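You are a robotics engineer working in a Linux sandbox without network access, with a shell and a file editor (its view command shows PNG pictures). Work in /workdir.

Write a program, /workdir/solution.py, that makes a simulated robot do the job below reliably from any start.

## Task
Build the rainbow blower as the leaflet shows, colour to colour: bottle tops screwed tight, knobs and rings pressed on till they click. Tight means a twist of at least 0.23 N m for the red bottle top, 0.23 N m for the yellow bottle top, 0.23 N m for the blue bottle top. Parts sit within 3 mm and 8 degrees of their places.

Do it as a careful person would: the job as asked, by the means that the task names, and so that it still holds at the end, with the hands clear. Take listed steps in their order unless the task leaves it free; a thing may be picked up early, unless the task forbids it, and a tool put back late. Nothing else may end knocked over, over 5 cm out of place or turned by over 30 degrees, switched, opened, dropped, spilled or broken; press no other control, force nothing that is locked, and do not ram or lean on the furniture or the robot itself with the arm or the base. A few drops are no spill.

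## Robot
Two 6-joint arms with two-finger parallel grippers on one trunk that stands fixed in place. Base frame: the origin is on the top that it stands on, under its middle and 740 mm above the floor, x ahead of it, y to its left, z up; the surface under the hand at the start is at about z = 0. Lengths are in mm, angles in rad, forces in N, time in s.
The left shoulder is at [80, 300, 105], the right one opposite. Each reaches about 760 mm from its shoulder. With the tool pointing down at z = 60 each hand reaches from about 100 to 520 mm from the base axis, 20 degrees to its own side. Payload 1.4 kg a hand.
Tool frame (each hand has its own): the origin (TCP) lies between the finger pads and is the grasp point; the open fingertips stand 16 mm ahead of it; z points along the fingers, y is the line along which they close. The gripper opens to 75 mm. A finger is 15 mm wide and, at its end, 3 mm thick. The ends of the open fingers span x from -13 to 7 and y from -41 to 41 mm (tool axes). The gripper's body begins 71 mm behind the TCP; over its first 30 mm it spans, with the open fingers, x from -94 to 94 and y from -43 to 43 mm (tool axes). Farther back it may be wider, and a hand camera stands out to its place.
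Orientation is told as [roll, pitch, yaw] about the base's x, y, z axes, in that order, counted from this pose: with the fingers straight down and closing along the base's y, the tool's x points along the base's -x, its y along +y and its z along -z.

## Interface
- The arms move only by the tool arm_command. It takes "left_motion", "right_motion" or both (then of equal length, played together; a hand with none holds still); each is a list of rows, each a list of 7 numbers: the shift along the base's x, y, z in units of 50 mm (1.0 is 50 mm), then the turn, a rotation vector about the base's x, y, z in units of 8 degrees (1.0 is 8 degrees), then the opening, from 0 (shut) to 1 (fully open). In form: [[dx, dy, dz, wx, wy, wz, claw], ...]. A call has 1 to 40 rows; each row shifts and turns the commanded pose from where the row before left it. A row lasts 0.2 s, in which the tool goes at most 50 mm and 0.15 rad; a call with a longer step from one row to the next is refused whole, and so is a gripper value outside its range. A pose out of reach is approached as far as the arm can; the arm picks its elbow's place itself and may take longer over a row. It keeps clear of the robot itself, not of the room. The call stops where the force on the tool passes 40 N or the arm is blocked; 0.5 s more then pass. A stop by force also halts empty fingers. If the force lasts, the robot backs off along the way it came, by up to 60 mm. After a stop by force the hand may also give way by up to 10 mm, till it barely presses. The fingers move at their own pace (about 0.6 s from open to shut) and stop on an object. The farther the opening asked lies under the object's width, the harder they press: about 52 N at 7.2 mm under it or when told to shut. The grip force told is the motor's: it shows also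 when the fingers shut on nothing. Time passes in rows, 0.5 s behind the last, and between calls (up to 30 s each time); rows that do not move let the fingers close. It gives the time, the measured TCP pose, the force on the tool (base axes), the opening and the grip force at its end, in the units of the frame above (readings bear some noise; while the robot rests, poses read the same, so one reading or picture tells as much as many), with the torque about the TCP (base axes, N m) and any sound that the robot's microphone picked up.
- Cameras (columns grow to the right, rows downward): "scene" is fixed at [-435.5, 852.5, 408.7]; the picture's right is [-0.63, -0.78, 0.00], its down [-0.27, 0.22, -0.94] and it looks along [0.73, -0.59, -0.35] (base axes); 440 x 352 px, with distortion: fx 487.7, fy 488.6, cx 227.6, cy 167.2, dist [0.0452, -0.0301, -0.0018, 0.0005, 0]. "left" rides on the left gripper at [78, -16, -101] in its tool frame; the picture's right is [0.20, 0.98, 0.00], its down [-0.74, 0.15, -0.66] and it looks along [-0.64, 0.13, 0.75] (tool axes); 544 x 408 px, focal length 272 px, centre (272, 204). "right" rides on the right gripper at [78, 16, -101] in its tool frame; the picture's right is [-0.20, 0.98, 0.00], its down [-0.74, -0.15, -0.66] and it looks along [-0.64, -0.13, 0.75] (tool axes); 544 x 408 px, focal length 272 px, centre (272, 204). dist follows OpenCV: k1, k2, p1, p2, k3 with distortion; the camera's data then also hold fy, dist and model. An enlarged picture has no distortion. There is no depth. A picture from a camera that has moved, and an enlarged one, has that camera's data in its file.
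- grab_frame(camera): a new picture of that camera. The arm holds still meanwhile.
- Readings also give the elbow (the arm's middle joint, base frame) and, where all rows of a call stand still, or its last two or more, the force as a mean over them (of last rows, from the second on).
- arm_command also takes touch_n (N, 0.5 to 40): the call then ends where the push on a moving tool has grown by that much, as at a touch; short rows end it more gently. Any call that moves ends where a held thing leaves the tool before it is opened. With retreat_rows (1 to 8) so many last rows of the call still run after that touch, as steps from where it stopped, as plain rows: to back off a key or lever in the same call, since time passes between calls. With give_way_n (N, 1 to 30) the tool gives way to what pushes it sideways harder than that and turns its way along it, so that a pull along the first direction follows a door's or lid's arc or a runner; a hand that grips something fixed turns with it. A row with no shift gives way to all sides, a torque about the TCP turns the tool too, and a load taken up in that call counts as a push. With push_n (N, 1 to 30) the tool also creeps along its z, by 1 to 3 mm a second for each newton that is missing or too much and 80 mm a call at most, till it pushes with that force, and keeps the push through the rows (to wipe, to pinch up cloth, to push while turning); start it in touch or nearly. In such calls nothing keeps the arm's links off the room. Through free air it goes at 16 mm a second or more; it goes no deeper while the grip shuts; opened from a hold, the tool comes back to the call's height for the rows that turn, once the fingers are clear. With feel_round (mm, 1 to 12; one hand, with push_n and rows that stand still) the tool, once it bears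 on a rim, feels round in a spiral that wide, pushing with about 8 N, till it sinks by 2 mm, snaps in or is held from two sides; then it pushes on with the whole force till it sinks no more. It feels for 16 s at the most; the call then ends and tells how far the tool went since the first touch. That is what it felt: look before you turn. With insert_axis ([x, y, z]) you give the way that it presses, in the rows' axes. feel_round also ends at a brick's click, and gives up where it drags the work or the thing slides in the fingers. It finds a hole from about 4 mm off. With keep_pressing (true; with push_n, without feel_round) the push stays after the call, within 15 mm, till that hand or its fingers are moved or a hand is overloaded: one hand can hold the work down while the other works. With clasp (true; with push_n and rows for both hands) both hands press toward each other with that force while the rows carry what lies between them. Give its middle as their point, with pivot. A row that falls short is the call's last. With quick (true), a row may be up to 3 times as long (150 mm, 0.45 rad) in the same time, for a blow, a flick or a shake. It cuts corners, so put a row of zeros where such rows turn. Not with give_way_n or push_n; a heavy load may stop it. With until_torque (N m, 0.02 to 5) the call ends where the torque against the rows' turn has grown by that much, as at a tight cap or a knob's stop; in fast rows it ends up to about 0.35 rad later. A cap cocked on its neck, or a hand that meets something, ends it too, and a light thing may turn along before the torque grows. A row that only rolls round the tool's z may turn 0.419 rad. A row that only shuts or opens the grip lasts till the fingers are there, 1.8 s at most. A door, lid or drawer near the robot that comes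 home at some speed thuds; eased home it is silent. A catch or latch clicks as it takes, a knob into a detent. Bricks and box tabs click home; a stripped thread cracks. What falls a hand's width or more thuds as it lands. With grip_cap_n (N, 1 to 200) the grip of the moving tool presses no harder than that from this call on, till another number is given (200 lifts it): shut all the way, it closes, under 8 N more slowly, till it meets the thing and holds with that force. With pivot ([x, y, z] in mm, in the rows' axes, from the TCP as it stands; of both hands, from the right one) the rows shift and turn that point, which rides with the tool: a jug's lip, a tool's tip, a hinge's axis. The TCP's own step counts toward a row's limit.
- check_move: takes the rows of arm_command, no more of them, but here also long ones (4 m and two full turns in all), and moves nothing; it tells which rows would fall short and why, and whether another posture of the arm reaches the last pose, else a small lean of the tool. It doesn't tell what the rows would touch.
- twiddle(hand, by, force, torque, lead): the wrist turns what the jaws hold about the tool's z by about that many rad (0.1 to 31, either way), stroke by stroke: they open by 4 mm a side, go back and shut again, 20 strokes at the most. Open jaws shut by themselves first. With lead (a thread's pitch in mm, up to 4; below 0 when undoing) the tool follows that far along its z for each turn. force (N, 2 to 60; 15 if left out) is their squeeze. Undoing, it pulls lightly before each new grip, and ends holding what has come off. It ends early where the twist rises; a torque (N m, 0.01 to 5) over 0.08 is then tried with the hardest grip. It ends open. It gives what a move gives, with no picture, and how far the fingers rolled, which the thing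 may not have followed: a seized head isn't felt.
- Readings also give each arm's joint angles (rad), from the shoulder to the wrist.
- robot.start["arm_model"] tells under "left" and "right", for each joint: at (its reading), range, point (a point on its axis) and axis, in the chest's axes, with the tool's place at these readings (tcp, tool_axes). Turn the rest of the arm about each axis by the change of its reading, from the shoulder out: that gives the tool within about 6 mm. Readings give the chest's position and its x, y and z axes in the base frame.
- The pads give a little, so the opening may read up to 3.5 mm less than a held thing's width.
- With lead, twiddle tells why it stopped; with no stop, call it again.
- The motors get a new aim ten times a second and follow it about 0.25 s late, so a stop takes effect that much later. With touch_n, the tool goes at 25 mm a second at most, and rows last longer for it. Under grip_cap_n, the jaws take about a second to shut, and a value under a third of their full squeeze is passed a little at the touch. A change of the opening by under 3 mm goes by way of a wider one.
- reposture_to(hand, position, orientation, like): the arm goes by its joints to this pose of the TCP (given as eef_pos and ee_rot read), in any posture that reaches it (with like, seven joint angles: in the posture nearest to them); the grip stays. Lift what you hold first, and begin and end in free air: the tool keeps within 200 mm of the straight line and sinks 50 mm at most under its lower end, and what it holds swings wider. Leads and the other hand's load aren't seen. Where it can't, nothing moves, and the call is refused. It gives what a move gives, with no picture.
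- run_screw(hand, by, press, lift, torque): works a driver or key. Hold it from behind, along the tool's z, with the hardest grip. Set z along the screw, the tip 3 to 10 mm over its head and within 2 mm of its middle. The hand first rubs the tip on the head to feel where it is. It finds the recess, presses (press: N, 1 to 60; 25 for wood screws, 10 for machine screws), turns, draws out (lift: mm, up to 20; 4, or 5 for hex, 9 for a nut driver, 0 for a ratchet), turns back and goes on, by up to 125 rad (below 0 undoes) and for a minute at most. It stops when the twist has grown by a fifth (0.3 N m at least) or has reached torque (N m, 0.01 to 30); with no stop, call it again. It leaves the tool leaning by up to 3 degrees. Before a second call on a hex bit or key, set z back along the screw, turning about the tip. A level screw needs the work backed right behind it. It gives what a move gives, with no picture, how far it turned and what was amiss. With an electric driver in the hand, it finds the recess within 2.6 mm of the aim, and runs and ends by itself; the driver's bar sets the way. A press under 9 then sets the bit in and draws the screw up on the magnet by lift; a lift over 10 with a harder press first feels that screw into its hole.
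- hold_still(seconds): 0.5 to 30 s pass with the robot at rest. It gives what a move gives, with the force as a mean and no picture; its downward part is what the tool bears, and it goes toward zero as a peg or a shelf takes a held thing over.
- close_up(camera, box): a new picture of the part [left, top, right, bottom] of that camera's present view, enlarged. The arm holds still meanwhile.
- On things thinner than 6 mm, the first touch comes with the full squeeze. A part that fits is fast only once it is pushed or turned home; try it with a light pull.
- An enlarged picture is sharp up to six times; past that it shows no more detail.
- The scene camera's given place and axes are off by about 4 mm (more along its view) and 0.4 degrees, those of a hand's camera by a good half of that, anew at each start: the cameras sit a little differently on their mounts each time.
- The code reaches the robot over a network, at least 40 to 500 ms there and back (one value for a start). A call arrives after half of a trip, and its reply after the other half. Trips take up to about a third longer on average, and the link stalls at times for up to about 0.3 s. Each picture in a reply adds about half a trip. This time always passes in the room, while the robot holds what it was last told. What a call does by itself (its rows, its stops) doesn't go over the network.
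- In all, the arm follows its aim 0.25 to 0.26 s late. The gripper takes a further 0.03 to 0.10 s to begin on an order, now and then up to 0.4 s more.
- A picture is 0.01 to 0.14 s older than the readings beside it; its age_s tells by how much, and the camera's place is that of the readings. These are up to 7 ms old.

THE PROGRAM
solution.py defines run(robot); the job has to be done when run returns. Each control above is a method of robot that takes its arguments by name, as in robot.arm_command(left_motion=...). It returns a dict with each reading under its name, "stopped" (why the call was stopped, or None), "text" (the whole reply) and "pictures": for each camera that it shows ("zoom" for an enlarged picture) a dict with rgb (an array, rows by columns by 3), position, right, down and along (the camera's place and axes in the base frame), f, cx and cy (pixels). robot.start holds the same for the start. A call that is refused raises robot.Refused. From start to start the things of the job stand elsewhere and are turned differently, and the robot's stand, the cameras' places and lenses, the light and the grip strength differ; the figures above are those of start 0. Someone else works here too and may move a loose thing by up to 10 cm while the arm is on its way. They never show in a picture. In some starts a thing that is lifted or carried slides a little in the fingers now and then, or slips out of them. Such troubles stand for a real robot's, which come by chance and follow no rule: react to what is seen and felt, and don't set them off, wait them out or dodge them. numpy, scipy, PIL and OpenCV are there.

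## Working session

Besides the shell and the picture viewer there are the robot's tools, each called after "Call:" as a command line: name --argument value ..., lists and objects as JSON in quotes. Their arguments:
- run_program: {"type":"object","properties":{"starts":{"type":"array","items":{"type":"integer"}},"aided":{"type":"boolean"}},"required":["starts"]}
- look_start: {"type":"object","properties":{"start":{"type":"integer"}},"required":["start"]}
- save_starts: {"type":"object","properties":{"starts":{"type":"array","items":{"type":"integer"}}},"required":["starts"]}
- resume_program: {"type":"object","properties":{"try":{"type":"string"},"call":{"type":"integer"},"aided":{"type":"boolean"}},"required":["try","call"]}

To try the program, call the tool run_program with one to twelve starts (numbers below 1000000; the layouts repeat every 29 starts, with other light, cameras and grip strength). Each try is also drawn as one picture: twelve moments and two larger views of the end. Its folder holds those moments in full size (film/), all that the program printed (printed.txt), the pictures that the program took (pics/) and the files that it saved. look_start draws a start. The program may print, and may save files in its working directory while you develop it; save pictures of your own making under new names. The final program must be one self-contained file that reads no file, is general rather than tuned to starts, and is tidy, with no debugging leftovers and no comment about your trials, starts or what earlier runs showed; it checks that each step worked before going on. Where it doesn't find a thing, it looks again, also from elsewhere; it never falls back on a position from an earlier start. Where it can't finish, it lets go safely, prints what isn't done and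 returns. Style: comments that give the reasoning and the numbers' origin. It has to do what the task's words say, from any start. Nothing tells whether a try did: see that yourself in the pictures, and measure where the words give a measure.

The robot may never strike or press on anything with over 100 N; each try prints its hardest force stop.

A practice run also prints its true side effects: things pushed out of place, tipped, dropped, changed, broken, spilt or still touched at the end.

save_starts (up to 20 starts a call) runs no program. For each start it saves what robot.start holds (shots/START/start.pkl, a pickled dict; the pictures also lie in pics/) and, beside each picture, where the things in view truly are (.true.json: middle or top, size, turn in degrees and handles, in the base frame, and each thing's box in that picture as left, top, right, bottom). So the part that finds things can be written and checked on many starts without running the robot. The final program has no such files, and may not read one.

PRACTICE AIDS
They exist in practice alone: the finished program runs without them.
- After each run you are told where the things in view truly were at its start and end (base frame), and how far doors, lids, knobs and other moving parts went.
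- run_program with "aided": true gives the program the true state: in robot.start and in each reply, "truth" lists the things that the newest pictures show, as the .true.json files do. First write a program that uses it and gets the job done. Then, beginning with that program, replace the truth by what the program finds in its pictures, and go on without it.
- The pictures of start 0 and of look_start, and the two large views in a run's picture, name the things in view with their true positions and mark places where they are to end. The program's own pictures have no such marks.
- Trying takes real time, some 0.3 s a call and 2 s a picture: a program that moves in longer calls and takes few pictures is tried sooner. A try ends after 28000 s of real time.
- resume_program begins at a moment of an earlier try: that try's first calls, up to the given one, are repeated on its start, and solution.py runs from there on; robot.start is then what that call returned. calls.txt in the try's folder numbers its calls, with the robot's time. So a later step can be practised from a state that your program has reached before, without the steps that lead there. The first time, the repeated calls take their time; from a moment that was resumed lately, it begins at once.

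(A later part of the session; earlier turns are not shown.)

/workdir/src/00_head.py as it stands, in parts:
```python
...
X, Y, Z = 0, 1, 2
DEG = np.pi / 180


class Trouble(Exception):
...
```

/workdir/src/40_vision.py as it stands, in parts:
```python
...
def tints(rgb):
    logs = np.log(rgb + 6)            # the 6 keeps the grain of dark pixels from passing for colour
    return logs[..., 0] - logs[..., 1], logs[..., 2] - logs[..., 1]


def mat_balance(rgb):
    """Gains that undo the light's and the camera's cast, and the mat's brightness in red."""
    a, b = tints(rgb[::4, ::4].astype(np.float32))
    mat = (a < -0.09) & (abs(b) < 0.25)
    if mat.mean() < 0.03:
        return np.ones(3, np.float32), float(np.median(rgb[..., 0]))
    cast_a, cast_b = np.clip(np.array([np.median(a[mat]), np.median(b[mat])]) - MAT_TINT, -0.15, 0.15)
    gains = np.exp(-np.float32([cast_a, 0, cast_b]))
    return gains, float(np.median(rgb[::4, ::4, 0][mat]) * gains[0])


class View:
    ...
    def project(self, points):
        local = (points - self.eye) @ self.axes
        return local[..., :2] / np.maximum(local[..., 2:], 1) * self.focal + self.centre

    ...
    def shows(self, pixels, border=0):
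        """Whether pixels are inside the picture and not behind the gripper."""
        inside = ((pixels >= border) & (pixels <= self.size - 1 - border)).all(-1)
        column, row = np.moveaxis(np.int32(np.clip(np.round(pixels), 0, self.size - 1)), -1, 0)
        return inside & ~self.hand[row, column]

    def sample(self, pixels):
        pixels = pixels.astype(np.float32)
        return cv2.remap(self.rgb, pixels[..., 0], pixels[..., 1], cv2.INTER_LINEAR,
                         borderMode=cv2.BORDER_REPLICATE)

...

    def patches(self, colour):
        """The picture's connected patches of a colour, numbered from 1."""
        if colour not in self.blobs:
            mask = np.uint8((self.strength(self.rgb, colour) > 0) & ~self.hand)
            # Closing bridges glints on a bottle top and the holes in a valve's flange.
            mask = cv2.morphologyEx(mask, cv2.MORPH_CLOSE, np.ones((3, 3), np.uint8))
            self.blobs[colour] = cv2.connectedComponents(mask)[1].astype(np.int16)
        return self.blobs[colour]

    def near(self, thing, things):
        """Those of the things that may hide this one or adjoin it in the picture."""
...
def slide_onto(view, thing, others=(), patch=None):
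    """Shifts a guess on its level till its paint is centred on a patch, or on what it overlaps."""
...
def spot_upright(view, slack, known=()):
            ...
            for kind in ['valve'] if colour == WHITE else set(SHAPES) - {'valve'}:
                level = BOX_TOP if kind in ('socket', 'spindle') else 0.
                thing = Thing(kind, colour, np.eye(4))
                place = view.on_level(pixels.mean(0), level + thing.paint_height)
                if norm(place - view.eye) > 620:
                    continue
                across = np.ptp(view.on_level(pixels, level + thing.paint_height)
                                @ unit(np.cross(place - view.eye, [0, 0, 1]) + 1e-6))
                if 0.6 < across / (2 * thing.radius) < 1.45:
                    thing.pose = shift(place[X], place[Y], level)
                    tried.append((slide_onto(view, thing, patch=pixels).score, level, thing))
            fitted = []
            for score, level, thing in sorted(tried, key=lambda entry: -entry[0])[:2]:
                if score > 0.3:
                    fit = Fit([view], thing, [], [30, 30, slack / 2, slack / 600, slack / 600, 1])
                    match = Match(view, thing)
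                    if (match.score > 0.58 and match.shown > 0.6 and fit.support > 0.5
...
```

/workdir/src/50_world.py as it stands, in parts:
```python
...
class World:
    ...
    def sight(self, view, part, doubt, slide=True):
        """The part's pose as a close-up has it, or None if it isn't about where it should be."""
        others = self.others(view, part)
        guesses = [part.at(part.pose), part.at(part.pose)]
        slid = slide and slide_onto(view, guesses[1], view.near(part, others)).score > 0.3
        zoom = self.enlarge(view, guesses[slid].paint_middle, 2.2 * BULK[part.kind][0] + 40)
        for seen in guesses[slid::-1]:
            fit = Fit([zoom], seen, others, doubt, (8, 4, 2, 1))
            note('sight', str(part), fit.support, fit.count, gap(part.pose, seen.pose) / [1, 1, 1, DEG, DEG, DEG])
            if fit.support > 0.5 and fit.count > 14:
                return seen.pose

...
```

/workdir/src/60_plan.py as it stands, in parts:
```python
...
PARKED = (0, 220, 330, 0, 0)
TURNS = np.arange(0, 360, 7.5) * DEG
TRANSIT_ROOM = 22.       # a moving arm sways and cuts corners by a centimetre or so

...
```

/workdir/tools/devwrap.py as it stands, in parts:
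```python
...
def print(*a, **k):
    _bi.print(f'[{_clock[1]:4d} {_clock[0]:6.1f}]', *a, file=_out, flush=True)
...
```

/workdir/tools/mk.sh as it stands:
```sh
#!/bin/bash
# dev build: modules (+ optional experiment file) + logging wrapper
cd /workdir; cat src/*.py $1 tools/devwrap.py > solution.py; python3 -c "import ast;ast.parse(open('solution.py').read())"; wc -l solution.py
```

View /workdir/start0/pics/000_scene.png

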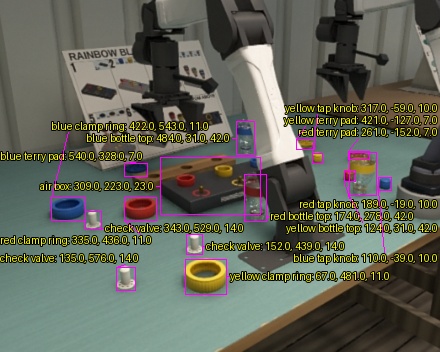

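```bash
cd /workdir; ls runs | tail -30; for s in 0 3 10 12; do echo == $s; cut -c1-900 runs/015_start$s/out.txt | head -20; done; ls view | head -50; ls exp tools
```

```text
005_start0
007_start6
008_start1
008_start2
008_start3
009_start0
010_start0
011_start0
011_start10
011_start12
011_start15
011_start2
011_start21
011_start3
011_start4
011_start7
011_start8
012_start0
012_start10
012_start12
013_start10
013_start12
013_start3
014_start10
014_start12
014_start3
015_start0
015_start10
015_start12
015_start3
== 0
[  20   25.0]   . mount left True [1.86, 1.81, -0.09]
[  40   50.2]   . mount right True [4.07, -1.69, -4.46]
[  46   71.2]   . map 14 ['red clamp ring [333. 435.  -0.]', 'blue clamp ring [419. 544.  -0.]', 'blue terry pad [539. 329.  -0.]', 'red knob [189. -21.   0.]', 'blue knob [109. -41.   0.]', 'check valve [340. 529.  -0.]', 'check valve [131. 574.  -0.]', 'check valve [149. 438.   0.]', 'red bottle top [172. 277.   0.]', 'yellow knob [317. -60.  -0.]', 'blue bottle top [484.  31.  -0.]', 'yellow terry pad [ 422. -127.   -0.]', 'yellow bottle top [124.  30.   0.]', 'red terry pad [ 261. -153.    0.]']
[  46   71.2] STEP knob red
[  46   71.2]   . choose 4.61 left 15 [189.21, -20.61, 0.03] None
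[  48   81.6] Traceback (most recent call last):
  File "solution.py", line 1692, in run
    _run(_Proxy(robot))
    ~~~~^^^^^^^^^^^^^^^
  File "solution.py", line 1654, in run
    undone = Builder(robot).build()
  File "solution.py", line 1641, in build
    self.advance(kind, colour)
    ~~~~~~~~~~~~^^^^^^^^^^^^^^
  File "solution.py", line 1608, in advance
    if self.grip(arm, part, grasp, hand):
       ~~~~~~~~~^^^^^^^^^^^^^^^^^^^^^^^^
  File "solution.py", line 1438, in grip
    seen = world.sight(view, part, STANDING)
  File "solution.py", line 1069, in sight
== 3
[  20   24.0]   . mount left True [4.39, -0.57, -4.47]
[  40   49.2]   . mount right True [1.87, 1.24, -0.18]
[  46   71.3]   . map 15 ['blue clamp ring [383. 232.   0.]', 'check valve [492. 111.  -0.]', 'check valve [212. 237.   0.]', 'check valve [216. 153.   0.]', 'red clamp ring [375.  84.  -0.]', 'yellow bottle top [ 456. -395.   -1.]', 'blue bottle top [ 518. -163.   -1.]', 'red terry pad [ 161. -378.    0.]', 'yellow clamp ring [139. -44.   0.]', 'red knob [ 733. -200.   -0.]', 'yellow terry pad [ 353. -379.   -0.]', 'yellow knob [ 526. -477.   -0.]', 'blue terry pad [ 207. -463.    0.]', 'blue knob [ 314. -538.   -0.]', 'red bottle top [ 135. -184.    0.]']
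[  46   71.3] STEP knob red
[  46   71.3] TROUBLE neither arm can reach it
[  48   80.1] TROUBLE neither arm can reach it
[  50   81.7] TROUBLE neither arm can reach it
[  52   83.3] STEP knob yellow
[  52   83.3]   . choose 4.2 right 15 [526.44, -476.92, -0.03] None
[  54   86.6] Traceback (most recent call last):
  File "solution.py", line 1692, in run
    _run(_Proxy(robot))
    ~~~~^^^^^^^^^^^^^^^
  File "solution.py", line 1654, in run
    undone = Builder(robot).build()
  File "solution.py", line 1641, in build
    self.advance(kind, colour)
    ~~~~~~~~~~~~^^^^^^^^^^^^^^
  File "solution.py", line 1608, in advance
    if self.grip(arm, part, grasp, hand):
== 10
[  20   32.4]   . mount left True [1.79, 2.0, -1.61]
[  40   65.3]   . mount right True [0.14, -3.39, -1.34]
[  46   89.8]   . map 15 ['yellow clamp ring [401. 152.   0.]', 'check valve [470.  96.  -0.]', 'check valve [228. 239.  -0.]', 'check valve [108. 114.  -0.]', 'blue bottle top [536. 152.  -0.]', 'red clamp ring [321. 355.  -0.]', 'red bottle top [433.  38.  -0.]', 'blue clamp ring [264. 124.   0.]', 'red terry pad [ 407. -435.   -0.]', 'yellow knob [ 477. -284.   -0.]', 'yellow bottle top [ 549. -169.   -0.]', 'blue terry pad [ 337. -330.    0.]', 'red knob [ 553. -231.   -0.]', 'yellow terry pad [ 303. -457.    0.]', 'blue knob [ 176. -426.   -0.]']
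[  46   89.8] STEP knob red
[  46   89.8]   . choose 5.17 right 38 [553.44, -230.83, -0.05] None
[  48  101.4]   . moved yellow knob [47.24, 36.69, 0.14] 0.94 75
[  48  101.4]   . moved blue bottle top [3.27, 25.57, 0.23] 1.0 52
[  48  101.4] Traceback (most recent call last):
  File "solution.py", line 1692, in run
    _run(_Proxy(robot))
    ~~~~^^^^^^^^^^^^^^^
  File "solution.py", line 1654, in run
    undone = Builder(robot).build()
  File "solution.py", line 1641, in build
    self.advance(kind, colour)
    ~~~~~~~~~~~~^^^^^^^^^^^^^^
  File "solution.py", line 1608, in advance
    if self.grip(arm, part, grasp, hand):
       ~~~~~~~~~^^^^^^^^^^^^^^^^^^^^^^^^
  File "solution.py", line 1438, in grip
== 12
[  20   28.3]   . mount left True [-0.62, -0.32, 4.22]
[  40   57.1]   . mount right True [-2.46, 0.28, 2.32]
[  52   91.3]   . map 15 ['red knob [ 194. -260.   -0.]', 'red bottle top [532. 232.  -1.]', 'red clamp ring [296. 357.   0.]', 'blue clamp ring [268. 200.   0.]', 'check valve [254. -18.  -0.]', 'check valve [512.  12.  -0.]', 'check valve [ 92. 183.  -0.]', 'yellow clamp ring [269.  97.   0.]', 'blue knob [364.  40.  -0.]', 'yellow terry pad [ 556. -313.   -0.]', 'yellow bottle top [526. -87.   0.]', 'blue terry pad [ 345. -315.    0.]', 'yellow knob [ 332. -427.   -0.]', 'blue bottle top [ 533. -176.   -1.]', 'red terry pad [ 227. -443.   -0.]']
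[  52   91.3] STEP knob red
[  52   91.3]   . choose 4.3 right 8 [194.06, -260.39, -0.07] None
[  54  100.9]   . moved red knob [-47.99, 38.81, 1.07] 0.97 37
[  54  100.9]   . moved blue bottle top [10.6, 1.42, 0.96] 1.0 22
[  54  100.9]   . choose 4.8 right 15 [146.07, -221.58, 0.0] None
[  56  106.8]   . moved blue knob [8.42, 11.0, 0.02] 0.97 58
[  56  106.8] Traceback (most recent call last):
  File "solution.py", line 1692, in run
    _run(_Proxy(robot))
    ~~~~^^^^^^^^^^^^^^^
  File "solution.py", line 1654, in run
    undone = Builder(robot).build()
  File "solution.py", line 1641, in build
    self.advance(kind, colour)
    ~~~~~~~~~~~~^^^^^^^^^^^^^^
  File "solution.py", line 1608, in advance
    if self.grip(arm, part, grasp, hand):
a.png
b.png
exp:
base.py
bot.py
bot2.py
dims.py
e1.py
e2.py
fric.py
kin0.py
mk.sh
stiff.py
stiff2.py
surv.py
truecal.py
vis0.py

tools:
devwrap.py
layout.py
lib.py
meas.py
mk.sh
mont.py
```

```bash
cd /workdir; python3 - <<'E'
import re
p='src/50_world.py';s=open(p).read()
s=s.replace("""        slid = slide and slide_onto(view, guesses[1], view.near(part, others)).score > 0.3
""","""        slid = int(slide and slide_onto(view, guesses[1], view.near(part, others)).score > 0.3)
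""")
open(p,'w').write(s)
p='src/40_vision.py';s=open(p).read()
s=s.replace("""    def patches(self, colour):""","""    def on_mat(self, place, radius):
        \"\"\"Whether there is mat around a place; there is none round the leaflet's drawings.\"\"\"
        circle = np.c_[np.cos(TURNS), np.sin(TURNS), 0 * TURNS]
        pixels = self.project(place * [1, 1, 0] + np.vstack([circle * (radius + 8), circle * (radius + 25)]))
        return is_mat(self.sample(pixels[None])[0, self.shows(pixels)]).sum() > 9

    def patches(self, colour):""")
s=s.replace("""def mat_balance(rgb):""","""def is_mat(rgb):
    a, b = tints(rgb)
    return (a < -0.13) & (a > -0.35) & (abs(b) < 0.12)


def mat_balance(rgb):""")
s=s.replace("""                if 0.6 < across / (2 * thing.radius) < 1.45:""","""                if 0.6 < across / (2 * thing.radius) < 1.45 and (level or view.on_mat(place, thing.radius)):""")
open(p,'w').write(s)
p='src/60_plan.py';s=open(p).read()
s=s.replace("TURNS = np.arange(0, 360, 7.5) * DEG\n","")
open(p,'w').write(s)
p='src/00_head.py';s=open(p).read()
s=s.replace("DEG = np.pi / 180\n","DEG = np.pi / 180\nTURNS = np.arange(0, 360, 7.5) * DEG       # once round, in the steps that the searches take\n")
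open(p,'w').write(s)
E
cat exp/surv.py; tools/mk.sh
```

```text
exec(open('/workdir/tools/lib.py').read())
import time
ims=[]
for st in sys.argv[2:]:
    s,L,A,V=replay('/workdir/runs/011_start'+st);t=time.time()
    for k,(e,m) in pickle.load(open(f'/tmp/true{st}.pkl','rb')).items(): A[k].mount=m.copy();A[k].mount[:3,3]+=e[13:16]
    for v in V: v.locate()
    W=World(Fake(s));W.arms=list(A.values());W.views=V
    W.map_parts(((40,60),(12,20),(6,12)));t1=time.time()-t;W.map_furniture()
    TT=all_truth(s,L);T=truth_things(TT)
    print('start',st,round(t1,1),round(time.time()-t,1),W.sides)
    for a in A.values(): print(a.side,np.r_[a.error[:8]/DEG,a.error[8:11],a.error[11:13]/DEG,a.error[13:16],a.error[16:]/DEG].round(1))
    o=[]
    for t in T:
        c=[p for p in W.things if (p.kind,p.colour)==(t.kind,t.colour)]
        if not c: o.append(f'{t} MISSING');continue
        p=min(c,key=lambda p:norm(p.place-t.place));o.append(f"{t.kind[:3]}{t.colour}:{sum(x[0] is p.mark for v in V for x in v.sightings)} "+','.join(map(str,np.round(p.place-t.place).astype(int)[:2])))
    print('; '.join(o))
    for f in W.furniture[2:]: print('   F',f.pose[:3,3].round(),round(heading(f.pose)/DEG),f.half.round())
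    for t in TT:
        if t['name'] in('leaflet','bottle top holder'): print('   T',t['centre'],t['yaw'],t['size'])
    im=np.dstack([W.mat*90]*3);P=np.dstack([W.mat_plan,np.full(W.mat.shape,3.)])
    for so in W.solids(): im[so.distance(P)<0,2]=255
    ims.append(np.ascontiguousarray(im[::-1,::-1]))
mont(ims,sys.argv[1],3,1)
1707 solution.py
```

Call:
run_program --starts '[10,12]' --aided true

```text
start 10: the program ran to its end; ended at 4925 s after 3114 calls; force stops 0; side effects: none; picture: runs/016_start10/film.png
truly, at the start (base frame, mm): air box middle [225.0, -76.0, 23.0], turned 141.0 degrees; check valve middle [470.0, 95.0, 14.0], turned -86.0 degrees; red terry pad middle [408.0, -434.0, 7.0], turned -7.0 degrees; check valve middle [109.0, 114.0, 14.0], turned 70.0 degrees; yellow terry pad middle [305.0, -457.0, 7.0], turned 177.0 degrees; check valve middle [228.0, 238.0, 14.0], turned -78.0 degrees; blue terry pad middle [338.0, -330.0, 7.0], turned -133.0 degrees; red tap knob middle [554.0, -231.0, 10.0], turned 93.0 degrees; red bottle top middle [433.0, 38.0, 42.0], turned 87.0 degrees; red clamp ring middle [321.0, 353.0, 11.0], turned 166.0 degrees; yellow tap knob middle [477.0, -284.0, 10.0], turned -3.0 degrees; yellow bottle top middle [549.0, -169.0, 42.0], turned -75.0 degrees; yellow clamp ring middle [401.0, 151.0, 11.0], turned 7.0 degrees; blue tap knob middle [178.0, -426.0, 10.0], turned 109.0 degrees; blue bottle top middle [535.0, 152.0, 42.0], turned 65.0 degrees; blue clamp ring middle [264.0, 123.0, 11.0], turned -6.0 degrees
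truly, at the end (base frame, mm): air box middle [224.0, -77.0, 23.0], turned 138.0 degrees; check valve middle [216.0, -100.0, 46.0], turned 170.0 degrees; red terry pad middle [287.0, -164.0, 119.0], turned 48.0 degrees; check valve middle [147.0, -36.0, 46.0], turned 55.0 degrees; yellow terry pad middle [162.0, -165.0, 7.0], turned -147.0 degrees; check valve middle [287.0, -164.0, 46.0], turned -145.0 degrees; blue terry pad middle [146.0, -36.0, 119.0], turned -70.0 degrees; red tap knob middle [327.0, -120.0, 42.0], turned 79.0 degrees; red bottle top middle [287.0, -164.0, 77.0], turned 142.0 degrees; red clamp ring middle [287.0, -164.0, 119.0], turned 69.0 degrees; yellow tap knob middle [257.0, -56.0, 42.0], turned 52.0 degrees; yellow bottle top middle [217.0, -100.0, 77.0], turned 56.0 degrees; yellow clamp ring middle [217.0, -100.0, 119.0], turned -36.0 degrees; blue tap knob middle [186.0, 8.0, 42.0], turned -96.0 degrees; blue bottle top middle [146.0, -36.0, 77.0], turned 113.0 degrees; blue clamp ring middle [146.0, -36.0, 119.0], turned -40.0 degrees
TROUBLE the air box is not where it was | TROUBLE the blue bottle top has slid far in the fingers | TROUBLE the yellow terry pad does not go into its seat | TROUBLE the fingers closed to 0 mm, not on the yellow terry pad | TROUBLE the fingers closed to 0 mm, not on the yellow terry pad | TROUBLE the blue terry pad does not go into its seat | Not done: yellow pad
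real 8905 cpu 81 sim 4924 calls 3114

start 12: the program ran to its end; ended at 234 s after 165 calls; force stops 0; side effects: rb valve1 is still touched; picture: runs/016_start12/film.png
truly, at the start (base frame, mm): air box middle [198.0, -124.0, 23.0], turned 179.0 degrees; check valve middle [93.0, 183.0, 14.0], turned -67.0 degrees; check valve middle [512.0, 14.0, 14.0], turned 22.0 degrees; yellow terry pad middle [556.0, -311.0, 7.0], turned 174.0 degrees; check valve middle [255.0, -17.0, 14.0], turned -15.0 degrees; blue terry pad middle [346.0, -313.0, 7.0], turned -169.0 degrees; red tap knob middle [195.0, -259.0, 10.0], turned -52.0 degrees; red bottle top middle [531.0, 233.0, 42.0], turned 67.0 degrees; red clamp ring middle [295.0, 357.0, 11.0], turned -149.0 degrees; yellow tap knob middle [333.0, -425.0, 10.0], turned -87.0 degrees; yellow bottle top middle [526.0, -84.0, 42.0], turned 174.0 degrees; yellow clamp ring middle [269.0, 98.0, 11.0], turned 131.0 degrees; blue tap knob middle [364.0, 42.0, 10.0], turned 103.0 degrees; blue bottle top middle [532.0, -174.0, 42.0], turned -39.0 degrees; blue clamp ring middle [268.0, 201.0, 11.0], turned -48.0 degrees; bottle top holder middle [445.0, -50.0, 11.0], turned -90.0 degrees
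truly, at the end (base frame, mm): air box middle [198.0, -124.0, 23.0], turned 179.0 degrees; check valve middle [93.0, 183.0, 14.0], turned -67.0 degrees; red terry pad middle [228.0, -441.0, 7.0], turned 13.0 degrees; check valve middle [278.0, -251.0, 42.0], turned -7.0 degrees; yellow terry pad middle [556.0, -311.0, 7.0], turned 174.0 degrees; check valve middle [255.0, -17.0, 14.0], turned -15.0 degrees; blue terry pad middle [346.0, -313.0, 7.0], turned -169.0 degrees; red tap knob middle [303.0, -88.0, 42.0], turned 8.0 degrees; red bottle top middle [531.0, 233.0, 42.0], turned 67.0 degrees; yellow tap knob middle [208.0, -87.0, 42.0], turned 2.0 degrees; yellow bottle top middle [526.0, -84.0, 42.0], turned 174.0 degrees; yellow clamp ring middle [269.0, 98.0, 11.0], turned 131.0 degrees; blue tap knob middle [113.0, -86.0, 42.0], turned 50.0 degrees; blue bottle top middle [532.0, -174.0, 42.0], turned -39.0 degrees; blue clamp ring middle [268.0, 201.0, 11.0], turned -48.0 degrees; bottle top holder middle [445.0, -50.0, 11.0], turned -90.0 degrees
m, self.world.look(arm))
    ~~~~~~~~~~~~~~~~^^^^^^^^^^^^^^^^^^^^^^^^^^^
  File "solution.py", line 1467, in check_grasp
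    raise Trouble(f'the {arm.held} has slid far in the fingers')
<run_path>.Trouble: the check valve has slid far in the fingers

TROUBLE the check valve has slid far in the fingers
real 366 cpu 24 sim 233 calls 165
```

```bash
cd /workdir; grep -E "STEP|TROUBLE|confirm|regrip|choose|stuck" runs/016_start10/out.txt | cut -c1-130 | head -130
```

```text
[  46   89.1] STEP knob red
[  46   89.1]   . choose 5.17 right 38 [553.36, -230.9, -0.03] None
[  86  154.3]   . confirm [-0.48, -0.36, 0.44, 1.75, -1.68, 0.02]
[  86  154.3] STEP knob yellow
[  86  154.3]   . choose 4.36 right 15 [476.57, -284.53, -0.03] None
[ 111  188.8]   . confirm [-0.59, -0.49, 0.75, -0.15, 0.88, 0.0]
[ 111  188.8] STEP knob blue
[ 111  188.8]   . choose 5.15 right 15 [176.02, -425.9, -0.07] None
[ 140  232.9]   . confirm [-0.15, -0.72, 0.76, -1.05, -0.34, -0.01]
[ 140  232.9] STEP valve red
[ 140  232.9]   . choose 4.89 left 22 [227.66, 239.48, -0.04] None
[ 174  284.9]   . confirm [-0.45, -0.09, 0.17, 0.06, 0.6, 0.0]
[ 174  284.9] STEP valve yellow
[ 174  284.9]   . choose 5.08 left 15 [469.88, 95.82, -0.05] None
[ 208  337.7]   . confirm [-0.39, 0.0, 0.08, 0.92, 0.28, -0.0]
[ 208  337.7] STEP valve blue
[ 208  337.7]   . choose 5.55 left 15 [108.5, 113.87, -0.03] None
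[ 239  381.0]   . confirm [-0.15, -0.2, 0.79, -1.07, -0.69, -0.0]
[ 239  381.0] STEP bottle red
[ 239  381.0]   . choose 5.33 right 22 [432.69, 38.13, -0.36] None
[ 281  455.0]   . regrip 2.7 right 8
[ 303  502.5]   . regrip 2.7 right 8
[ 326  550.4]   . regrip 2.7 right 8
[2421 3806.3]   . confirm [-0.55, -0.14, -0.93, -0.79, 1.1, -0.0]
[2421 3806.3] STEP bottle yellow
[2421 3806.3]   . choose 5.07 right 22 [548.74, -168.64, -0.42] None
[2445 3843.8]   . stuck 11.95
[2458 3860.4]   . stuck 12.26
[2485 3906.2]   . regrip 2.7 right 8
[2507 3952.3]   . regrip 2.7 right 8
[2531 4001.1]   . regrip 2.61 right 15
[2558 4057.6]   . confirm [0.2, -0.26, -1.26, -0.67, 0.29, -0.0]
[2558 4057.6] STEP bottle blue
[2558 4057.6]   . choose 7.62 left 22 [535.2, 152.53, -0.0] None
[2581 4091.3] TROUBLE the air box is not where it was
[2593 4110.4]   . choose 7.31 right 15 [159.26, 137.33, 0.0] None
[2630 4166.4]   . stuck 17.22
[2633 4167.5] TROUBLE the blue bottle top has slid far in the fingers
[2646 4189.5]   . choose 7.31 right 15 [159.94, 138.74, 0.0] None
[2684 4251.0]   . regrip 4.37 right 15
[2706 4293.3]   . regrip 4.37 right 15
[2725 4331.2]   . regrip 4.37 right 15
[2744 4368.6]   . regrip 4.27 right 8
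[2759 4397.2]   . regrip 4.37 right 15
[2783 4440.7]   . confirm [0.37, 0.15, -1.29, -0.16, -0.71, -0.0]
[2783 4440.7] STEP pad red
[2783 4440.7]   . choose 4.31 right 15 [407.36, -434.83, -0.02] None
[2808 4479.6]   . confirm [-0.04, -0.02, 0.44, 1.03, -1.67, 0.01]
[2808 4479.6] STEP pad yellow
[2808 4479.6]   . choose 4.73 right 15 [309.1, -462.07, 0.0] None
[2826 4508.6]   . stuck 86.42
[2841 4527.7]   . stuck 85.98
[2852 4541.0]   . stuck 86.55
[2866 4558.5]   . stuck 87.57
[2867 4559.6] TROUBLE the yellow terry pad does not go into its seat
[2879 4578.5]   . choose 5.56 right 38 [161.29, -185.59, 0.0] None
[2893 4602.2] TROUBLE the fingers closed to 0 mm, not on the yellow terry pad
[2895 4604.9]   . choose 5.56 right 38 [161.29, -185.59, 0.0] None
[2907 4622.9] TROUBLE the fingers closed to 0 mm, not on the yellow terry pad
[2909 4625.5] STEP pad blue
[2909 4625.5]   . choose 4.95 right 15 [337.35, -330.13, 0.16] None
[2932 4662.3]   . stuck 86.02
[2944 4677.0]   . stuck 86.54
[2956 4691.9]   . stuck 87.03
[2969 4708.1]   . stuck 87.4
[2970 4709.2] TROUBLE the blue terry pad does not go into its seat
[2982 4726.8]   . choose 5.36 left 15 [159.66, 137.68, 0.0] None
[3010 4767.4]   . confirm [-0.99, 0.12, 0.58, -1.47, -0.67, -0.01]
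[3010 4767.4] STEP ring red
[3010 4767.4]   . choose 5.26 left 38 [321.06, 354.93, -0.0] None
[3045 4819.7]   . confirm [0.11, -0.27, 0.01, -0.4, -0.06, -0.0]
[3045 4819.7] STEP ring yellow
[3045 4819.7]   . choose 4.75 left 22 [400.89, 151.64, 0.06] None
[3082 4873.6]   . confirm [0.33, -0.39, -0.61, -0.24, -0.43, -0.0]
[3082 4873.6] STEP ring blue
[3082 4873.6]   . choose 5.19 left 15 [264.2, 123.54, 0.09] None
[3113 4919.0]   . confirm [0.12, -0.36, -0.34, 0.33, -0.39, 0.0]
```

```bash
cd /workdir; awk -F'[][]' '{split($2,a," "); if (a[1]>=239 && a[1]<=362) print}' runs/016_start10/out.txt | grep -vE "trim|settle" | cut -c1-150 | head -120;  awk -F'[][]' '{split($2,a," "); if (a[1]>=2412 && a[1]<=2421) print}' runs/016_start10/out.txt | cut -c1-170
```

```text
[ 239  381.0]   . sight check valve 0.69 65 [-0.15, -0.2, 0.79, -1.07, -0.69, -0.0]
[ 239  381.0]   . confirm [-0.15, -0.2, 0.79, -1.07, -0.69, -0.0]
[ 239  381.0] STEP bottle red
[ 239  381.0]   . choose 5.33 right 22 [432.69, 38.13, -0.36] None
[ 243  389.8]   . sight red bottle top 1.0 175 [0.34, 3.59, -0.77, -0.18, 0.38, -0.0]
[ 248  395.5]   . sight red bottle top 0.99 165 [0.77, 3.92, -0.36, -0.21, 0.37, -0.0]
[ 252  403.2]   . gripped 51.3 [-0.79, -0.16, -0.21]
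[ 256  408.9]   . sight red bottle top 1.0 132 [-1.56, 1.51, 1.31, -0.14, -0.07, -0.0]
[ 256  408.9]   . box 0.7 189 [0.15, 0.62, -0.41, 0.03, -0.13, -0.37]
[ 256  408.9]   . off [1.42, 0.16, 36.53] 0.21
[ 259  411.9]   . sight red bottle top 0.99 123 [0.18, 0.32, 0.57, 0.6, 0.11, -0.0]
[ 259  411.9]   . box 0.68 239 [0.68, -0.28, -0.51, -0.17, -0.2, 0.31]
[ 259  411.9]   . off [0.66, 1.2, 22.15] 0.59
[ 263  418.6]   . lower [-0.02, 0.78, 16.81] [0.9, 0.0, -0.3] 
[ 264  420.3]   . lower [-0.13, -0.6, 14.39] [1.4, 0.1, 1.7] 
[ 265  422.1]   . lower [0.71, -0.74, 11.58] [1.7, 0.2, 0.9] 
[ 266  423.8]   . lower [-0.21, -1.24, 7.92] [2.0, 0.3, 0.6] 
[ 267  425.6]   . lower [-0.28, -1.95, 7.73] [2.2, 0.4, 5.6] 
[ 268  427.4]   . lower [-0.82, -1.63, 7.58] [3.7, 0.7, 7.1] 
[ 270  431.6]   . turn 22 [2.64, 0.76, -2.39] [0.9, 0.7, 12.4] [-0.22, 0.58, 0.0] 
[ 271  433.9]   . turn 43 [2.04, 2.37, -2.66] [-1.8, -2.3, 9.6] [-0.15, -0.13, 0.04] 
[ 272  436.2]   . turn 66 [2.43, 2.2, -2.61] [-2.6, -1.9, 12.5] [-0.25, 0.27, -0.01] 
[ 273  438.6]   . turn 87 [2.82, 2.0, -2.69] [-1.6, -2.9, 10.0] [-0.16, 0.18, 0.07] 
[ 274  440.9]   . turn 108 [3.43, 1.41, -3.39] [-3.9, -2.0, 12.3] [-0.42, 0.15, 0.07] 
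[ 275  443.2]   . turn 130 [4.01, 0.14, -4.04] [-3.0, -1.1, 11.3] [-0.37, 0.25, 0.06] 
[ 276  445.6]   . turn 152 [4.17, -0.48, -4.3] [-2.9, -0.3, 13.3] [-0.35, 0.26, 0.03] 
[ 277  447.9]   . turn 175 [3.88, -0.54, -5.03] [-2.1, -1.0, 11.3] [-0.32, 0.26, 0.1] 
[ 278  450.2]   . turn 196 [3.23, -1.6, -5.39] [1.0, 1.7, 11.8] [-0.38, 0.76, 0.14] 
[ 281  455.0]   . regrip 2.7 right 8
[ 283  463.1]   . box 0.75 372 [0.69, -0.49, 0.07, -0.29, -0.13, -0.32]
[ 284  463.1]   . sight red bottle top 1.0 140 [-0.39, 0.38, -0.57, -0.15, -0.42, 0.0]
[ 286  466.3]   . box 0.74 283 [0.69, 1.12, 0.23, -0.13, -0.27, -0.0]
[ 287  466.3]   . sight red bottle top 0.99 153 [-0.2, 0.04, -0.56, -0.33, -0.72, 0.0]
[ 289  471.9]   . gripped 51.4 [-0.61, -0.53, -0.16]
[ 291  476.4]   . turn 217 [0.99, 1.39, -2.69] [0.8, 0.2, 7.6] [-0.43, 0.58, 0.02] 
[ 292  478.7]   . turn 239 [1.61, 0.28, -3.08] [-0.6, -0.4, 9.7] [-0.33, 0.77, -0.03] 
[ 293  481.0]   . turn 261 [1.49, 0.43, -3.57] [-2.0, -1.0, 9.5] [-0.06, 0.34, 0.04] 
[ 294  483.4]   . turn 283 [1.57, 0.65, -4.02] [-0.3, -0.8, 14.4] [-0.22, 0.43, 0.05] 
[ 295  485.7]   . turn 305 [1.61, 0.34, -4.29] [-2.5, -2.0, 10.6] [-0.12, 0.11, 0.04] 
[ 296  488.1]   . turn 327 [1.43, 0.52, -4.46] [0.8, 0.0, 15.5] [0.05, 0.37, 0.04] 
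[ 297  490.5]   . turn 349 [1.08, 0.22, -4.65] [-1.2, -3.0, 9.6] [0.12, 0.0, 0.07] 
[ 298  492.8]   . turn 371 [1.03, 0.29, -4.97] [-0.3, -0.6, 11.4] [-0.2, 0.19, 0.08] 
[ 299  495.1]   . turn 393 [0.95, -0.07, -5.15] [-0.1, 0.7, 12.7] [-0.23, 0.23, 0.1] 
[ 300  497.5]   . turn 415 [0.19, 0.51, -5.54] [0.2, -1.1, 14.4] [-0.28, 0.23, 0.05] 
[ 303  502.5]   . regrip 2.7 right 8
[ 305  510.1]   . box 0.76 373 [-2.01, -0.17, -0.48, 0.07, -0.32, 0.29]
[ 306  510.1]   . sight red bottle top 1.0 134 [-0.58, 0.17, -1.12, -0.25, -0.32, -0.0]
[ 308  513.4]   . box 0.77 312 [1.11, 0.91, 0.48, -0.03, -0.37, -0.06]
[ 309  513.4]   . sight red bottle top 0.97 144 [-0.62, 0.19, -0.23, -0.35, -0.53, -0.0]
[ 312  519.7]   . gripped 51.1 [-0.31, -0.53, 0.63]
[ 314  524.2]   . turn 437 [1.14, 0.14, -1.96] [-0.1, 1.2, 9.3] [-0.65, 0.46, 0.03] 
[ 315  526.6]   . turn 459 [1.46, -0.94, -2.41] [-1.7, -0.1, 10.7] [-0.4, 0.82, 0.04] 
[ 316  528.9]   . turn 481 [1.63, 0.59, -2.89] [0.6, -0.3, 12.6] [-0.32, 1.01, 0.05] 
[ 317  531.3]   . turn 503 [1.81, 1.06, -3.55] [-0.2, -0.6, 11.5] [-0.02, 0.78, 0.02] 
[ 318  533.6]   . turn 525 [2.48, 0.68, -3.8] [-0.5, -0.6, 12.1] [-0.01, 0.19, 0.02] 
[ 319  536.0]   . turn 547 [1.95, 0.14, -3.8] [-0.5, -0.8, 14.4] [-0.09, 0.14, 0.09] 
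[ 320  538.4]   . turn 568 [1.88, 0.16, -3.58] [1.4, 0.1, 11.5] [-0.26, 0.32, 0.06] 
[ 321  540.7]   . turn 591 [1.46, -0.3, -4.06] [1.3, -0.3, 13.8] [-0.1, 0.37, 0.11] 
[ 322  543.0]   . turn 613 [1.0, -0.86, -4.23] [-0.6, -2.4, 10.0] [0.56, -0.36, 0.13] 
[ 323  545.4]   . turn 635 [0.47, -1.2, -4.63] [1.3, -0.8, 14.0] [-0.25, 0.4, 0.13] 
[ 326  550.4]   . regrip 2.7 right 8
[ 328  557.9]   . box 0.73 363 [-0.95, -0.82, -0.26, 0.11, -0.38, -0.03]
[ 329  557.9]   . sight red bottle top 1.0 133 [-0.66, 0.16, -0.89, -0.24, -0.3, 0.0]
[ 331  561.0]   . box 0.75 295 [0.89, 0.94, 0.36, 0.05, -0.38, 0.09]
[ 332  561.0]   . sight red bottle top 0.98 144 [-0.55, 0.29, -0.56, -0.22, -0.58, 0.0]
[ 335  567.6]   . gripped 51.0 [-0.75, 0.29, 0.71]
[ 337  572.2]   . turn 656 [0.98, 0.71, -2.67] [-0.3, 0.7, 8.5] [-0.43, 0.7, 0.0] 
[ 338  574.5]   . turn 663 [1.14, 1.26, -2.8] [0.2, 0.4, 10.0] [-0.38, 0.71, 0.03] 
[ 339  576.8]   . turn 670 [1.36, 0.36, -2.82] [-1.8, 0.4, 11.0] [-0.29, 0.51, 0.02] 
[ 340  579.1]   . turn 678 [1.4, 0.59, -3.03] [-2.3, -1.7, 10.5] [0.05, 0.15, 0.0] 
[ 341  581.5]   . turn 684 [1.16, 0.71, -3.47] [-0.8, 1.3, 17.1] [-0.27, 0.77, 0.04] 
[ 342  583.8]   . turn 691 [1.51, 0.58, -3.38] [-3.1, -1.4, 10.4] [0.02, 0.08, 0.02] 
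[ 343  586.6]   . turn 698 [1.47, 0.59, -3.4] [0.8, 1.1, 16.7] [-0.1, 0.75, 0.03] 
[ 344  588.9]   . turn 705 [1.96, 0.55, -3.44] [-4.4, -1.7, 7.6] [0.03, -0.23, 0.06] 
[ 345  591.3]   . turn 713 [1.89, 1.16, -3.22] [1.8, 0.4, 13.8] [-0.05, 0.63, 0.05] 
[ 346  593.6]   . turn 719 [1.97, 0.2, -3.73] [-3.1, -1.9, 11.7] [0.02, -0.02, 0.06] 
[ 347  596.3]   . turn 725 [1.85, 0.35, -3.72] [0.1, 0.8, 14.5] [-0.14, 0.37, 0.2] 
[ 348  599.4]   . turn 727 [1.88, 0.32, -3.57] [-1.3, -0.9, 10.3] [-0.07, 0.33, 0.23] 
[ 349  602.1]   . turn 730 [1.51, 0.31, -3.86] [0.0, -2.3, 15.0] [0.24, 0.57, 0.44] 
[ 350  604.6]   . turn 731 [2.66, -0.38, -2.0] [0.5, 1.5, 1.9] [-0.1, -0.11, -0.01] stopped in row 5 (right hand): the torque grew by the amount asked
[ 351  606.1]   . turn 731 [2.56, -0.4, -1.89] [-0.6, 2.2, -0.7] [-0.29, -0.18, 0.03] stopped in row 3 (right hand): the torque grew by the amount ask
[ 352  607.7]   . turn 731 [2.71, -0.55, -1.91] [-0.6, 1.6, 0.0] [-0.31, -0.15, 0.07] stopped in row 4 (right hand): the torque grew by the amount ask
[ 353  609.3]   . turn 731 [2.58, -0.44, -1.89] [-0.3, 1.1, 0.3] [-0.13, -0.03, 0.08] stopped in row 3 (right hand): the torque grew by the amount ask
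[ 354  610.8]   . turn 731 [2.51, -0.19, -1.89] [-0.3, -0.2, 1.0] [-0.11, 0.07, 0.03] stopped in row 3 (right hand): the torque grew by the amount ask
[ 355  612.4]   . turn 732 [2.6, -0.48, -1.88] [0.6, 0.4, 0.3] [-0.15, 0.04, 0.0] stopped in row 4 (right hand): the torque grew by the amount asked; 
[ 356  614.0]   . turn 732 [2.79, -0.46, -1.93] [-0.8, 0.9, 0.5] [-0.16, 0.02, -0.03] stopped in row 3 (right hand): the torque grew by the amount ask
[ 357  615.5]   . turn 732 [2.7, -0.38, -1.93] [-0.1, 0.3, 1.0] [-0.18, -0.04, 0.03] stopped in row 3 (right hand): the torque grew by the amount aske
[ 358  617.0]   . turn 732 [2.66, -0.45, -1.9] [-0.1, 0.4, -0.6] [0.01, 0.04, -0.06] stopped in row 3 (right hand): the torque grew by the amount aske
[ 359  618.6]   . turn 732 [2.71, -0.31, -1.92] [-0.7, 0.1, -0.2] [-0.07, 0.01, -0.01] stopped in row 3 (right hand): the torque grew by the amount as
[ 360  620.1]   . turn 732 [2.72, -0.43, -1.92] [-0.3, 0.7, -0.3] [-0.18, -0.1, -0.01] stopped in row 3 (right hand): the torque grew by the amount as
[ 361  621.7]   . turn 732 [2.72, -0.43, -1.92] [-0.1, 1.0, 0.0] [-0.28, -0.12, 0.13] stopped in row 3 (right hand): the torque grew by the amount ask
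[ 362  623.3]   . turn 732 [2.72, -0.44, -1.92] [1.3, 0.0, 0.3] [-0.02, 0.11, -0.02] stopped in row 3 (right hand): the torque grew by the amount aske
[2412 3792.0]   . turn 742 [24.84, 16.47, -0.11] [0.1, -1.3, -0.3] [0.19, 0.1, 0.01] stopped in row 3 (right hand): the torque grew by the amount asked; the commanded pos
[2413 3793.6]   . turn 742 [24.85, 16.56, -0.11] [-0.4, 0.8, -0.3] [-0.28, -0.15, -0.06] stopped in row 3 (right hand): the torque grew by the amount asked; the commanded
[2414 3795.1]   . turn 742 [24.85, 16.56, -0.11] [0.6, -0.8, 0.4] [0.17, 0.17, 0.21] stopped in row 3 (right hand): the torque grew by the amount asked; the commanded pos
[2415 3798.6]   . turn 743 [24.72, 15.89, -0.08] [0.4, 1.6, 4.0] [-0.42, -0.01, 0.42] 
[2416 3801.7]   . turn 743 [24.93, 15.61, -0.59] [-1.9, -1.0, 6.9] [-0.59, -0.11, 0.65] 
[2420 3806.3]   . box 0.72 187 [0.17, -2.1, 0.22, 0.17, -0.33, -2.44]
[2421 3806.3]   . sight red bottle top 0.99 135 [-0.55, -0.14, -0.93, -0.79, 1.1, -0.0]
[2421 3806.3]   . confirm [-0.55, -0.14, -0.93, -0.79, 1.1, -0.0]
[2421 3806.3] STEP bottle yellow
[2421 3806.3]   . choose 5.07 right 22 [548.74, -168.64, -0.42] None
```

```bash
cd /workdir; python3 - <<'E'
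import json,collections
for d in ('016_start10','016_start12'):
    L=[json.loads(l) for l in open(f'runs/{d}/log.jsonl')]
    agg=collections.defaultdict(lambda:[0,0,0]);t=0
    for r in L:
        ph='loop' if d.endswith('10') and 350<r['n']<2415 else 'a' if r['n']<=239 else 'b'
        a=agg[ph,r['call']];a[0]+=1;a[1]+=r['real'];a[2]+=r.get('time_s',t)-t;t=r.get('time_s',t)
    for k,v in sorted(agg.items()): print(d,k,v[0],round(v[1]),round(v[2]))
E
awk -F'[][]' '{split($2,a," "); if (a[1]>=2421 && a[1]<=2470) print}' runs/016_start10/out.txt | grep -vE "turn" | cut -c1-130
```

```text
016_start10 ('a', 'arm_command') 156 474 381
016_start10 ('a', 'close_up') 30 51 0
016_start10 ('a', 'grab_frame') 53 83 0
016_start10 ('b', 'arm_command') 605 1768 1353
016_start10 ('b', 'close_up') 103 146 0
016_start10 ('b', 'grab_frame') 103 132 0
016_start10 ('loop', 'arm_command') 2064 6182 3190
016_start12 ('a', 'arm_command') 101 258 233
016_start12 ('a', 'close_up') 19 24 0
016_start12 ('a', 'grab_frame') 45 61 0
[2421 3806.3]   . sight red bottle top 0.99 135 [-0.55, -0.14, -0.93, -0.79, 1.1, -0.0]
[2421 3806.3]   . confirm [-0.55, -0.14, -0.93, -0.79, 1.1, -0.0]
[2421 3806.3] STEP bottle yellow
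[2421 3806.3]   . choose 5.07 right 22 [548.74, -168.64, -0.42] None
[2424 3810.4]   . sight yellow bottle top 1.0 173 [3.15, 0.04, -0.74, 0.17, 0.57, -0.0]
[2425 3813.5]   . settle [-2.53, -0.63, -7.95]
[2426 3814.9]   . settle [0.45, 1.12, 7.57]
[2428 3817.8]   . settle [0.91, -0.2, 2.41]
[2428 3817.8]   . trim [0.91, -0.2]
[2430 3817.8]   . sight yellow bottle top 0.99 164 [3.96, 2.54, 0.39, 0.11, 0.6, -0.0]
[2431 3820.4]   . settle [0.17, 1.42, -4.36]
[2432 3821.7]   . settle [0.21, 0.86, -1.08]
[2432 3821.7]   . trim [0.21, 0.86]
[2433 3823.7]   . gripped 51.6 [-0.1, 0.82, -1.13]
[2437 3831.1]   . sight yellow bottle top 1.0 146 [0.92, 0.29, -0.77, 0.57, -0.28, 0.0]
[2437 3831.1]   . box 0.79 265 [-3.13, 0.47, -0.21, -0.16, -0.24, 0.14]
[2437 3831.1]   . off [-6.84, -5.47, 35.69] 1.47
[2438 3834.0]   . settle [0.14, 0.34, 1.07]
[2438 3834.0]   . trim [0.14, 0.34]
[2440 3834.0]   . sight yellow bottle top 1.0 136 [-0.0, -0.1, -0.03, -0.08, 0.04, -0.0]
[2440 3834.0]   . box 0.84 298 [0.58, 0.93, -0.2, -0.12, -0.14, -0.11]
[2440 3834.0]   . off [-0.28, 1.54, 19.89] 0.08
[2441 3836.8]   . settle [0.09, 0.01, -1.05]
[2441 3836.8]   . trim [0.09, 0.01]
[2441 3836.8]   . lower [0.06, 0.07, 18.05] [0.7, -0.2, 0.6] 
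[2442 3838.5]   . lower [-0.04, 0.49, 14.18] [0.5, 0.7, 1.8] 
[2443 3840.3]   . lower [0.31, 0.73, 12.46] [0.8, 0.5, 3.6] 
[2444 3842.0]   . lower [0.46, 0.12, 12.19] [2.8, 1.2, 6.4] 
[2445 3843.8]   . lower [0.56, -0.18, 11.95] [2.0, 0.0, 8.6] 
[2445 3843.8]   . stuck 11.95
[2448 3844.9]   . sight yellow bottle top 0.99 135 [-0.1, 0.05, 0.21, 0.05, 0.02, -0.0]
[2448 3844.9]   . box 0.85 301 [0.33, -0.14, -0.15, -0.11, -0.1, 0.05]
[2448 3844.9]   . off [0.97, 2.1, 16.4] 0.37
[2449 3847.8]   . settle [0.78, -1.68, -0.22]
[2449 3847.8]   . trim [0.78, -1.68]
[2450 3849.1]   . trim [-0.0, 0.32]
[2452 3849.1]   . sight yellow bottle top 1.0 136 [0.03, 0.11, -0.22, -0.04, -0.03, 0.0]
[2452 3849.1]   . box 0.83 302 [0.3, -1.09, -0.31, -0.17, -0.21, -0.14]
[2452 3849.1]   . off [0.67, -0.5, 21.78] 0.12
[2453 3851.9]   . settle [-0.97, -0.8, -0.43]
[2453 3851.9]   . trim [-0.97, -0.8]
[2454 3853.3]   . trim [-0.18, 0.05]
[2454 3853.3]   . lower [-0.17, -0.09, 17.01] [1.2, 3.0, 0.8] 
[2455 3855.1]   . lower [-0.33, 0.5, 14.96] [0.0, 2.0, 1.4] 
[2456 3856.8]   . lower [-0.3, 1.0, 12.73] [0.9, 2.1, 3.7] 
[2457 3858.6]   . lower [-0.05, 0.51, 12.41] [0.7, 1.2, 5.7] 
[2458 3860.4]   . lower [-0.22, 0.35, 12.26] [1.1, 1.6, 8.9] 
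[2458 3860.4]   . stuck 12.26
[2461 3861.6]   . sight yellow bottle top 1.0 136 [0.05, -0.01, 0.07, 0.07, 0.02, 0.0]
[2461 3861.6]   . box 0.83 293 [0.68, -0.21, -0.48, -0.11, -0.12, -0.12]
[2461 3861.6]   . off [0.42, 2.01, 16.78] 0.19
[2462 3864.4]   . settle [0.05, -0.04, -1.28]
[2462 3864.4]   . trim [0.05, -0.04]
[2464 3864.4]   . sight yellow bottle top 0.99 135 [-0.05, -0.02, -0.03, -0.01, 0.01, -0.0]
[2464 3864.4]   . box 0.85 310 [-0.15, -0.28, -0.34, -0.12, -0.23, -0.04]
[2464 3864.4]   . off [0.07, -0.31, 22.11] 0.06
[2465 3867.1]   . settle [-0.63, -0.01, -0.34]
[2465 3867.1]   . trim [-0.63, -0.01]
[2466 3868.5]   . trim [-0.96, -0.83]
[2467 3869.8]   . trim [0.52, -0.29]
[2467 3869.8]   . lower [0.58, 0.13, 17.1] [0.8, 1.9, 0.6] 
[2468 3871.5]   . lower [0.46, 0.75, 13.71] [-0.9, 2.4, 0.6] 
[2469 3873.2]   . lower [0.69, -0.26, 12.16] [1.0, 2.0, 1.3] 
[2470 3874.9]   . lower [0.18, -1.73, 10.48] [1.7, 0.6, 2.6] 
```

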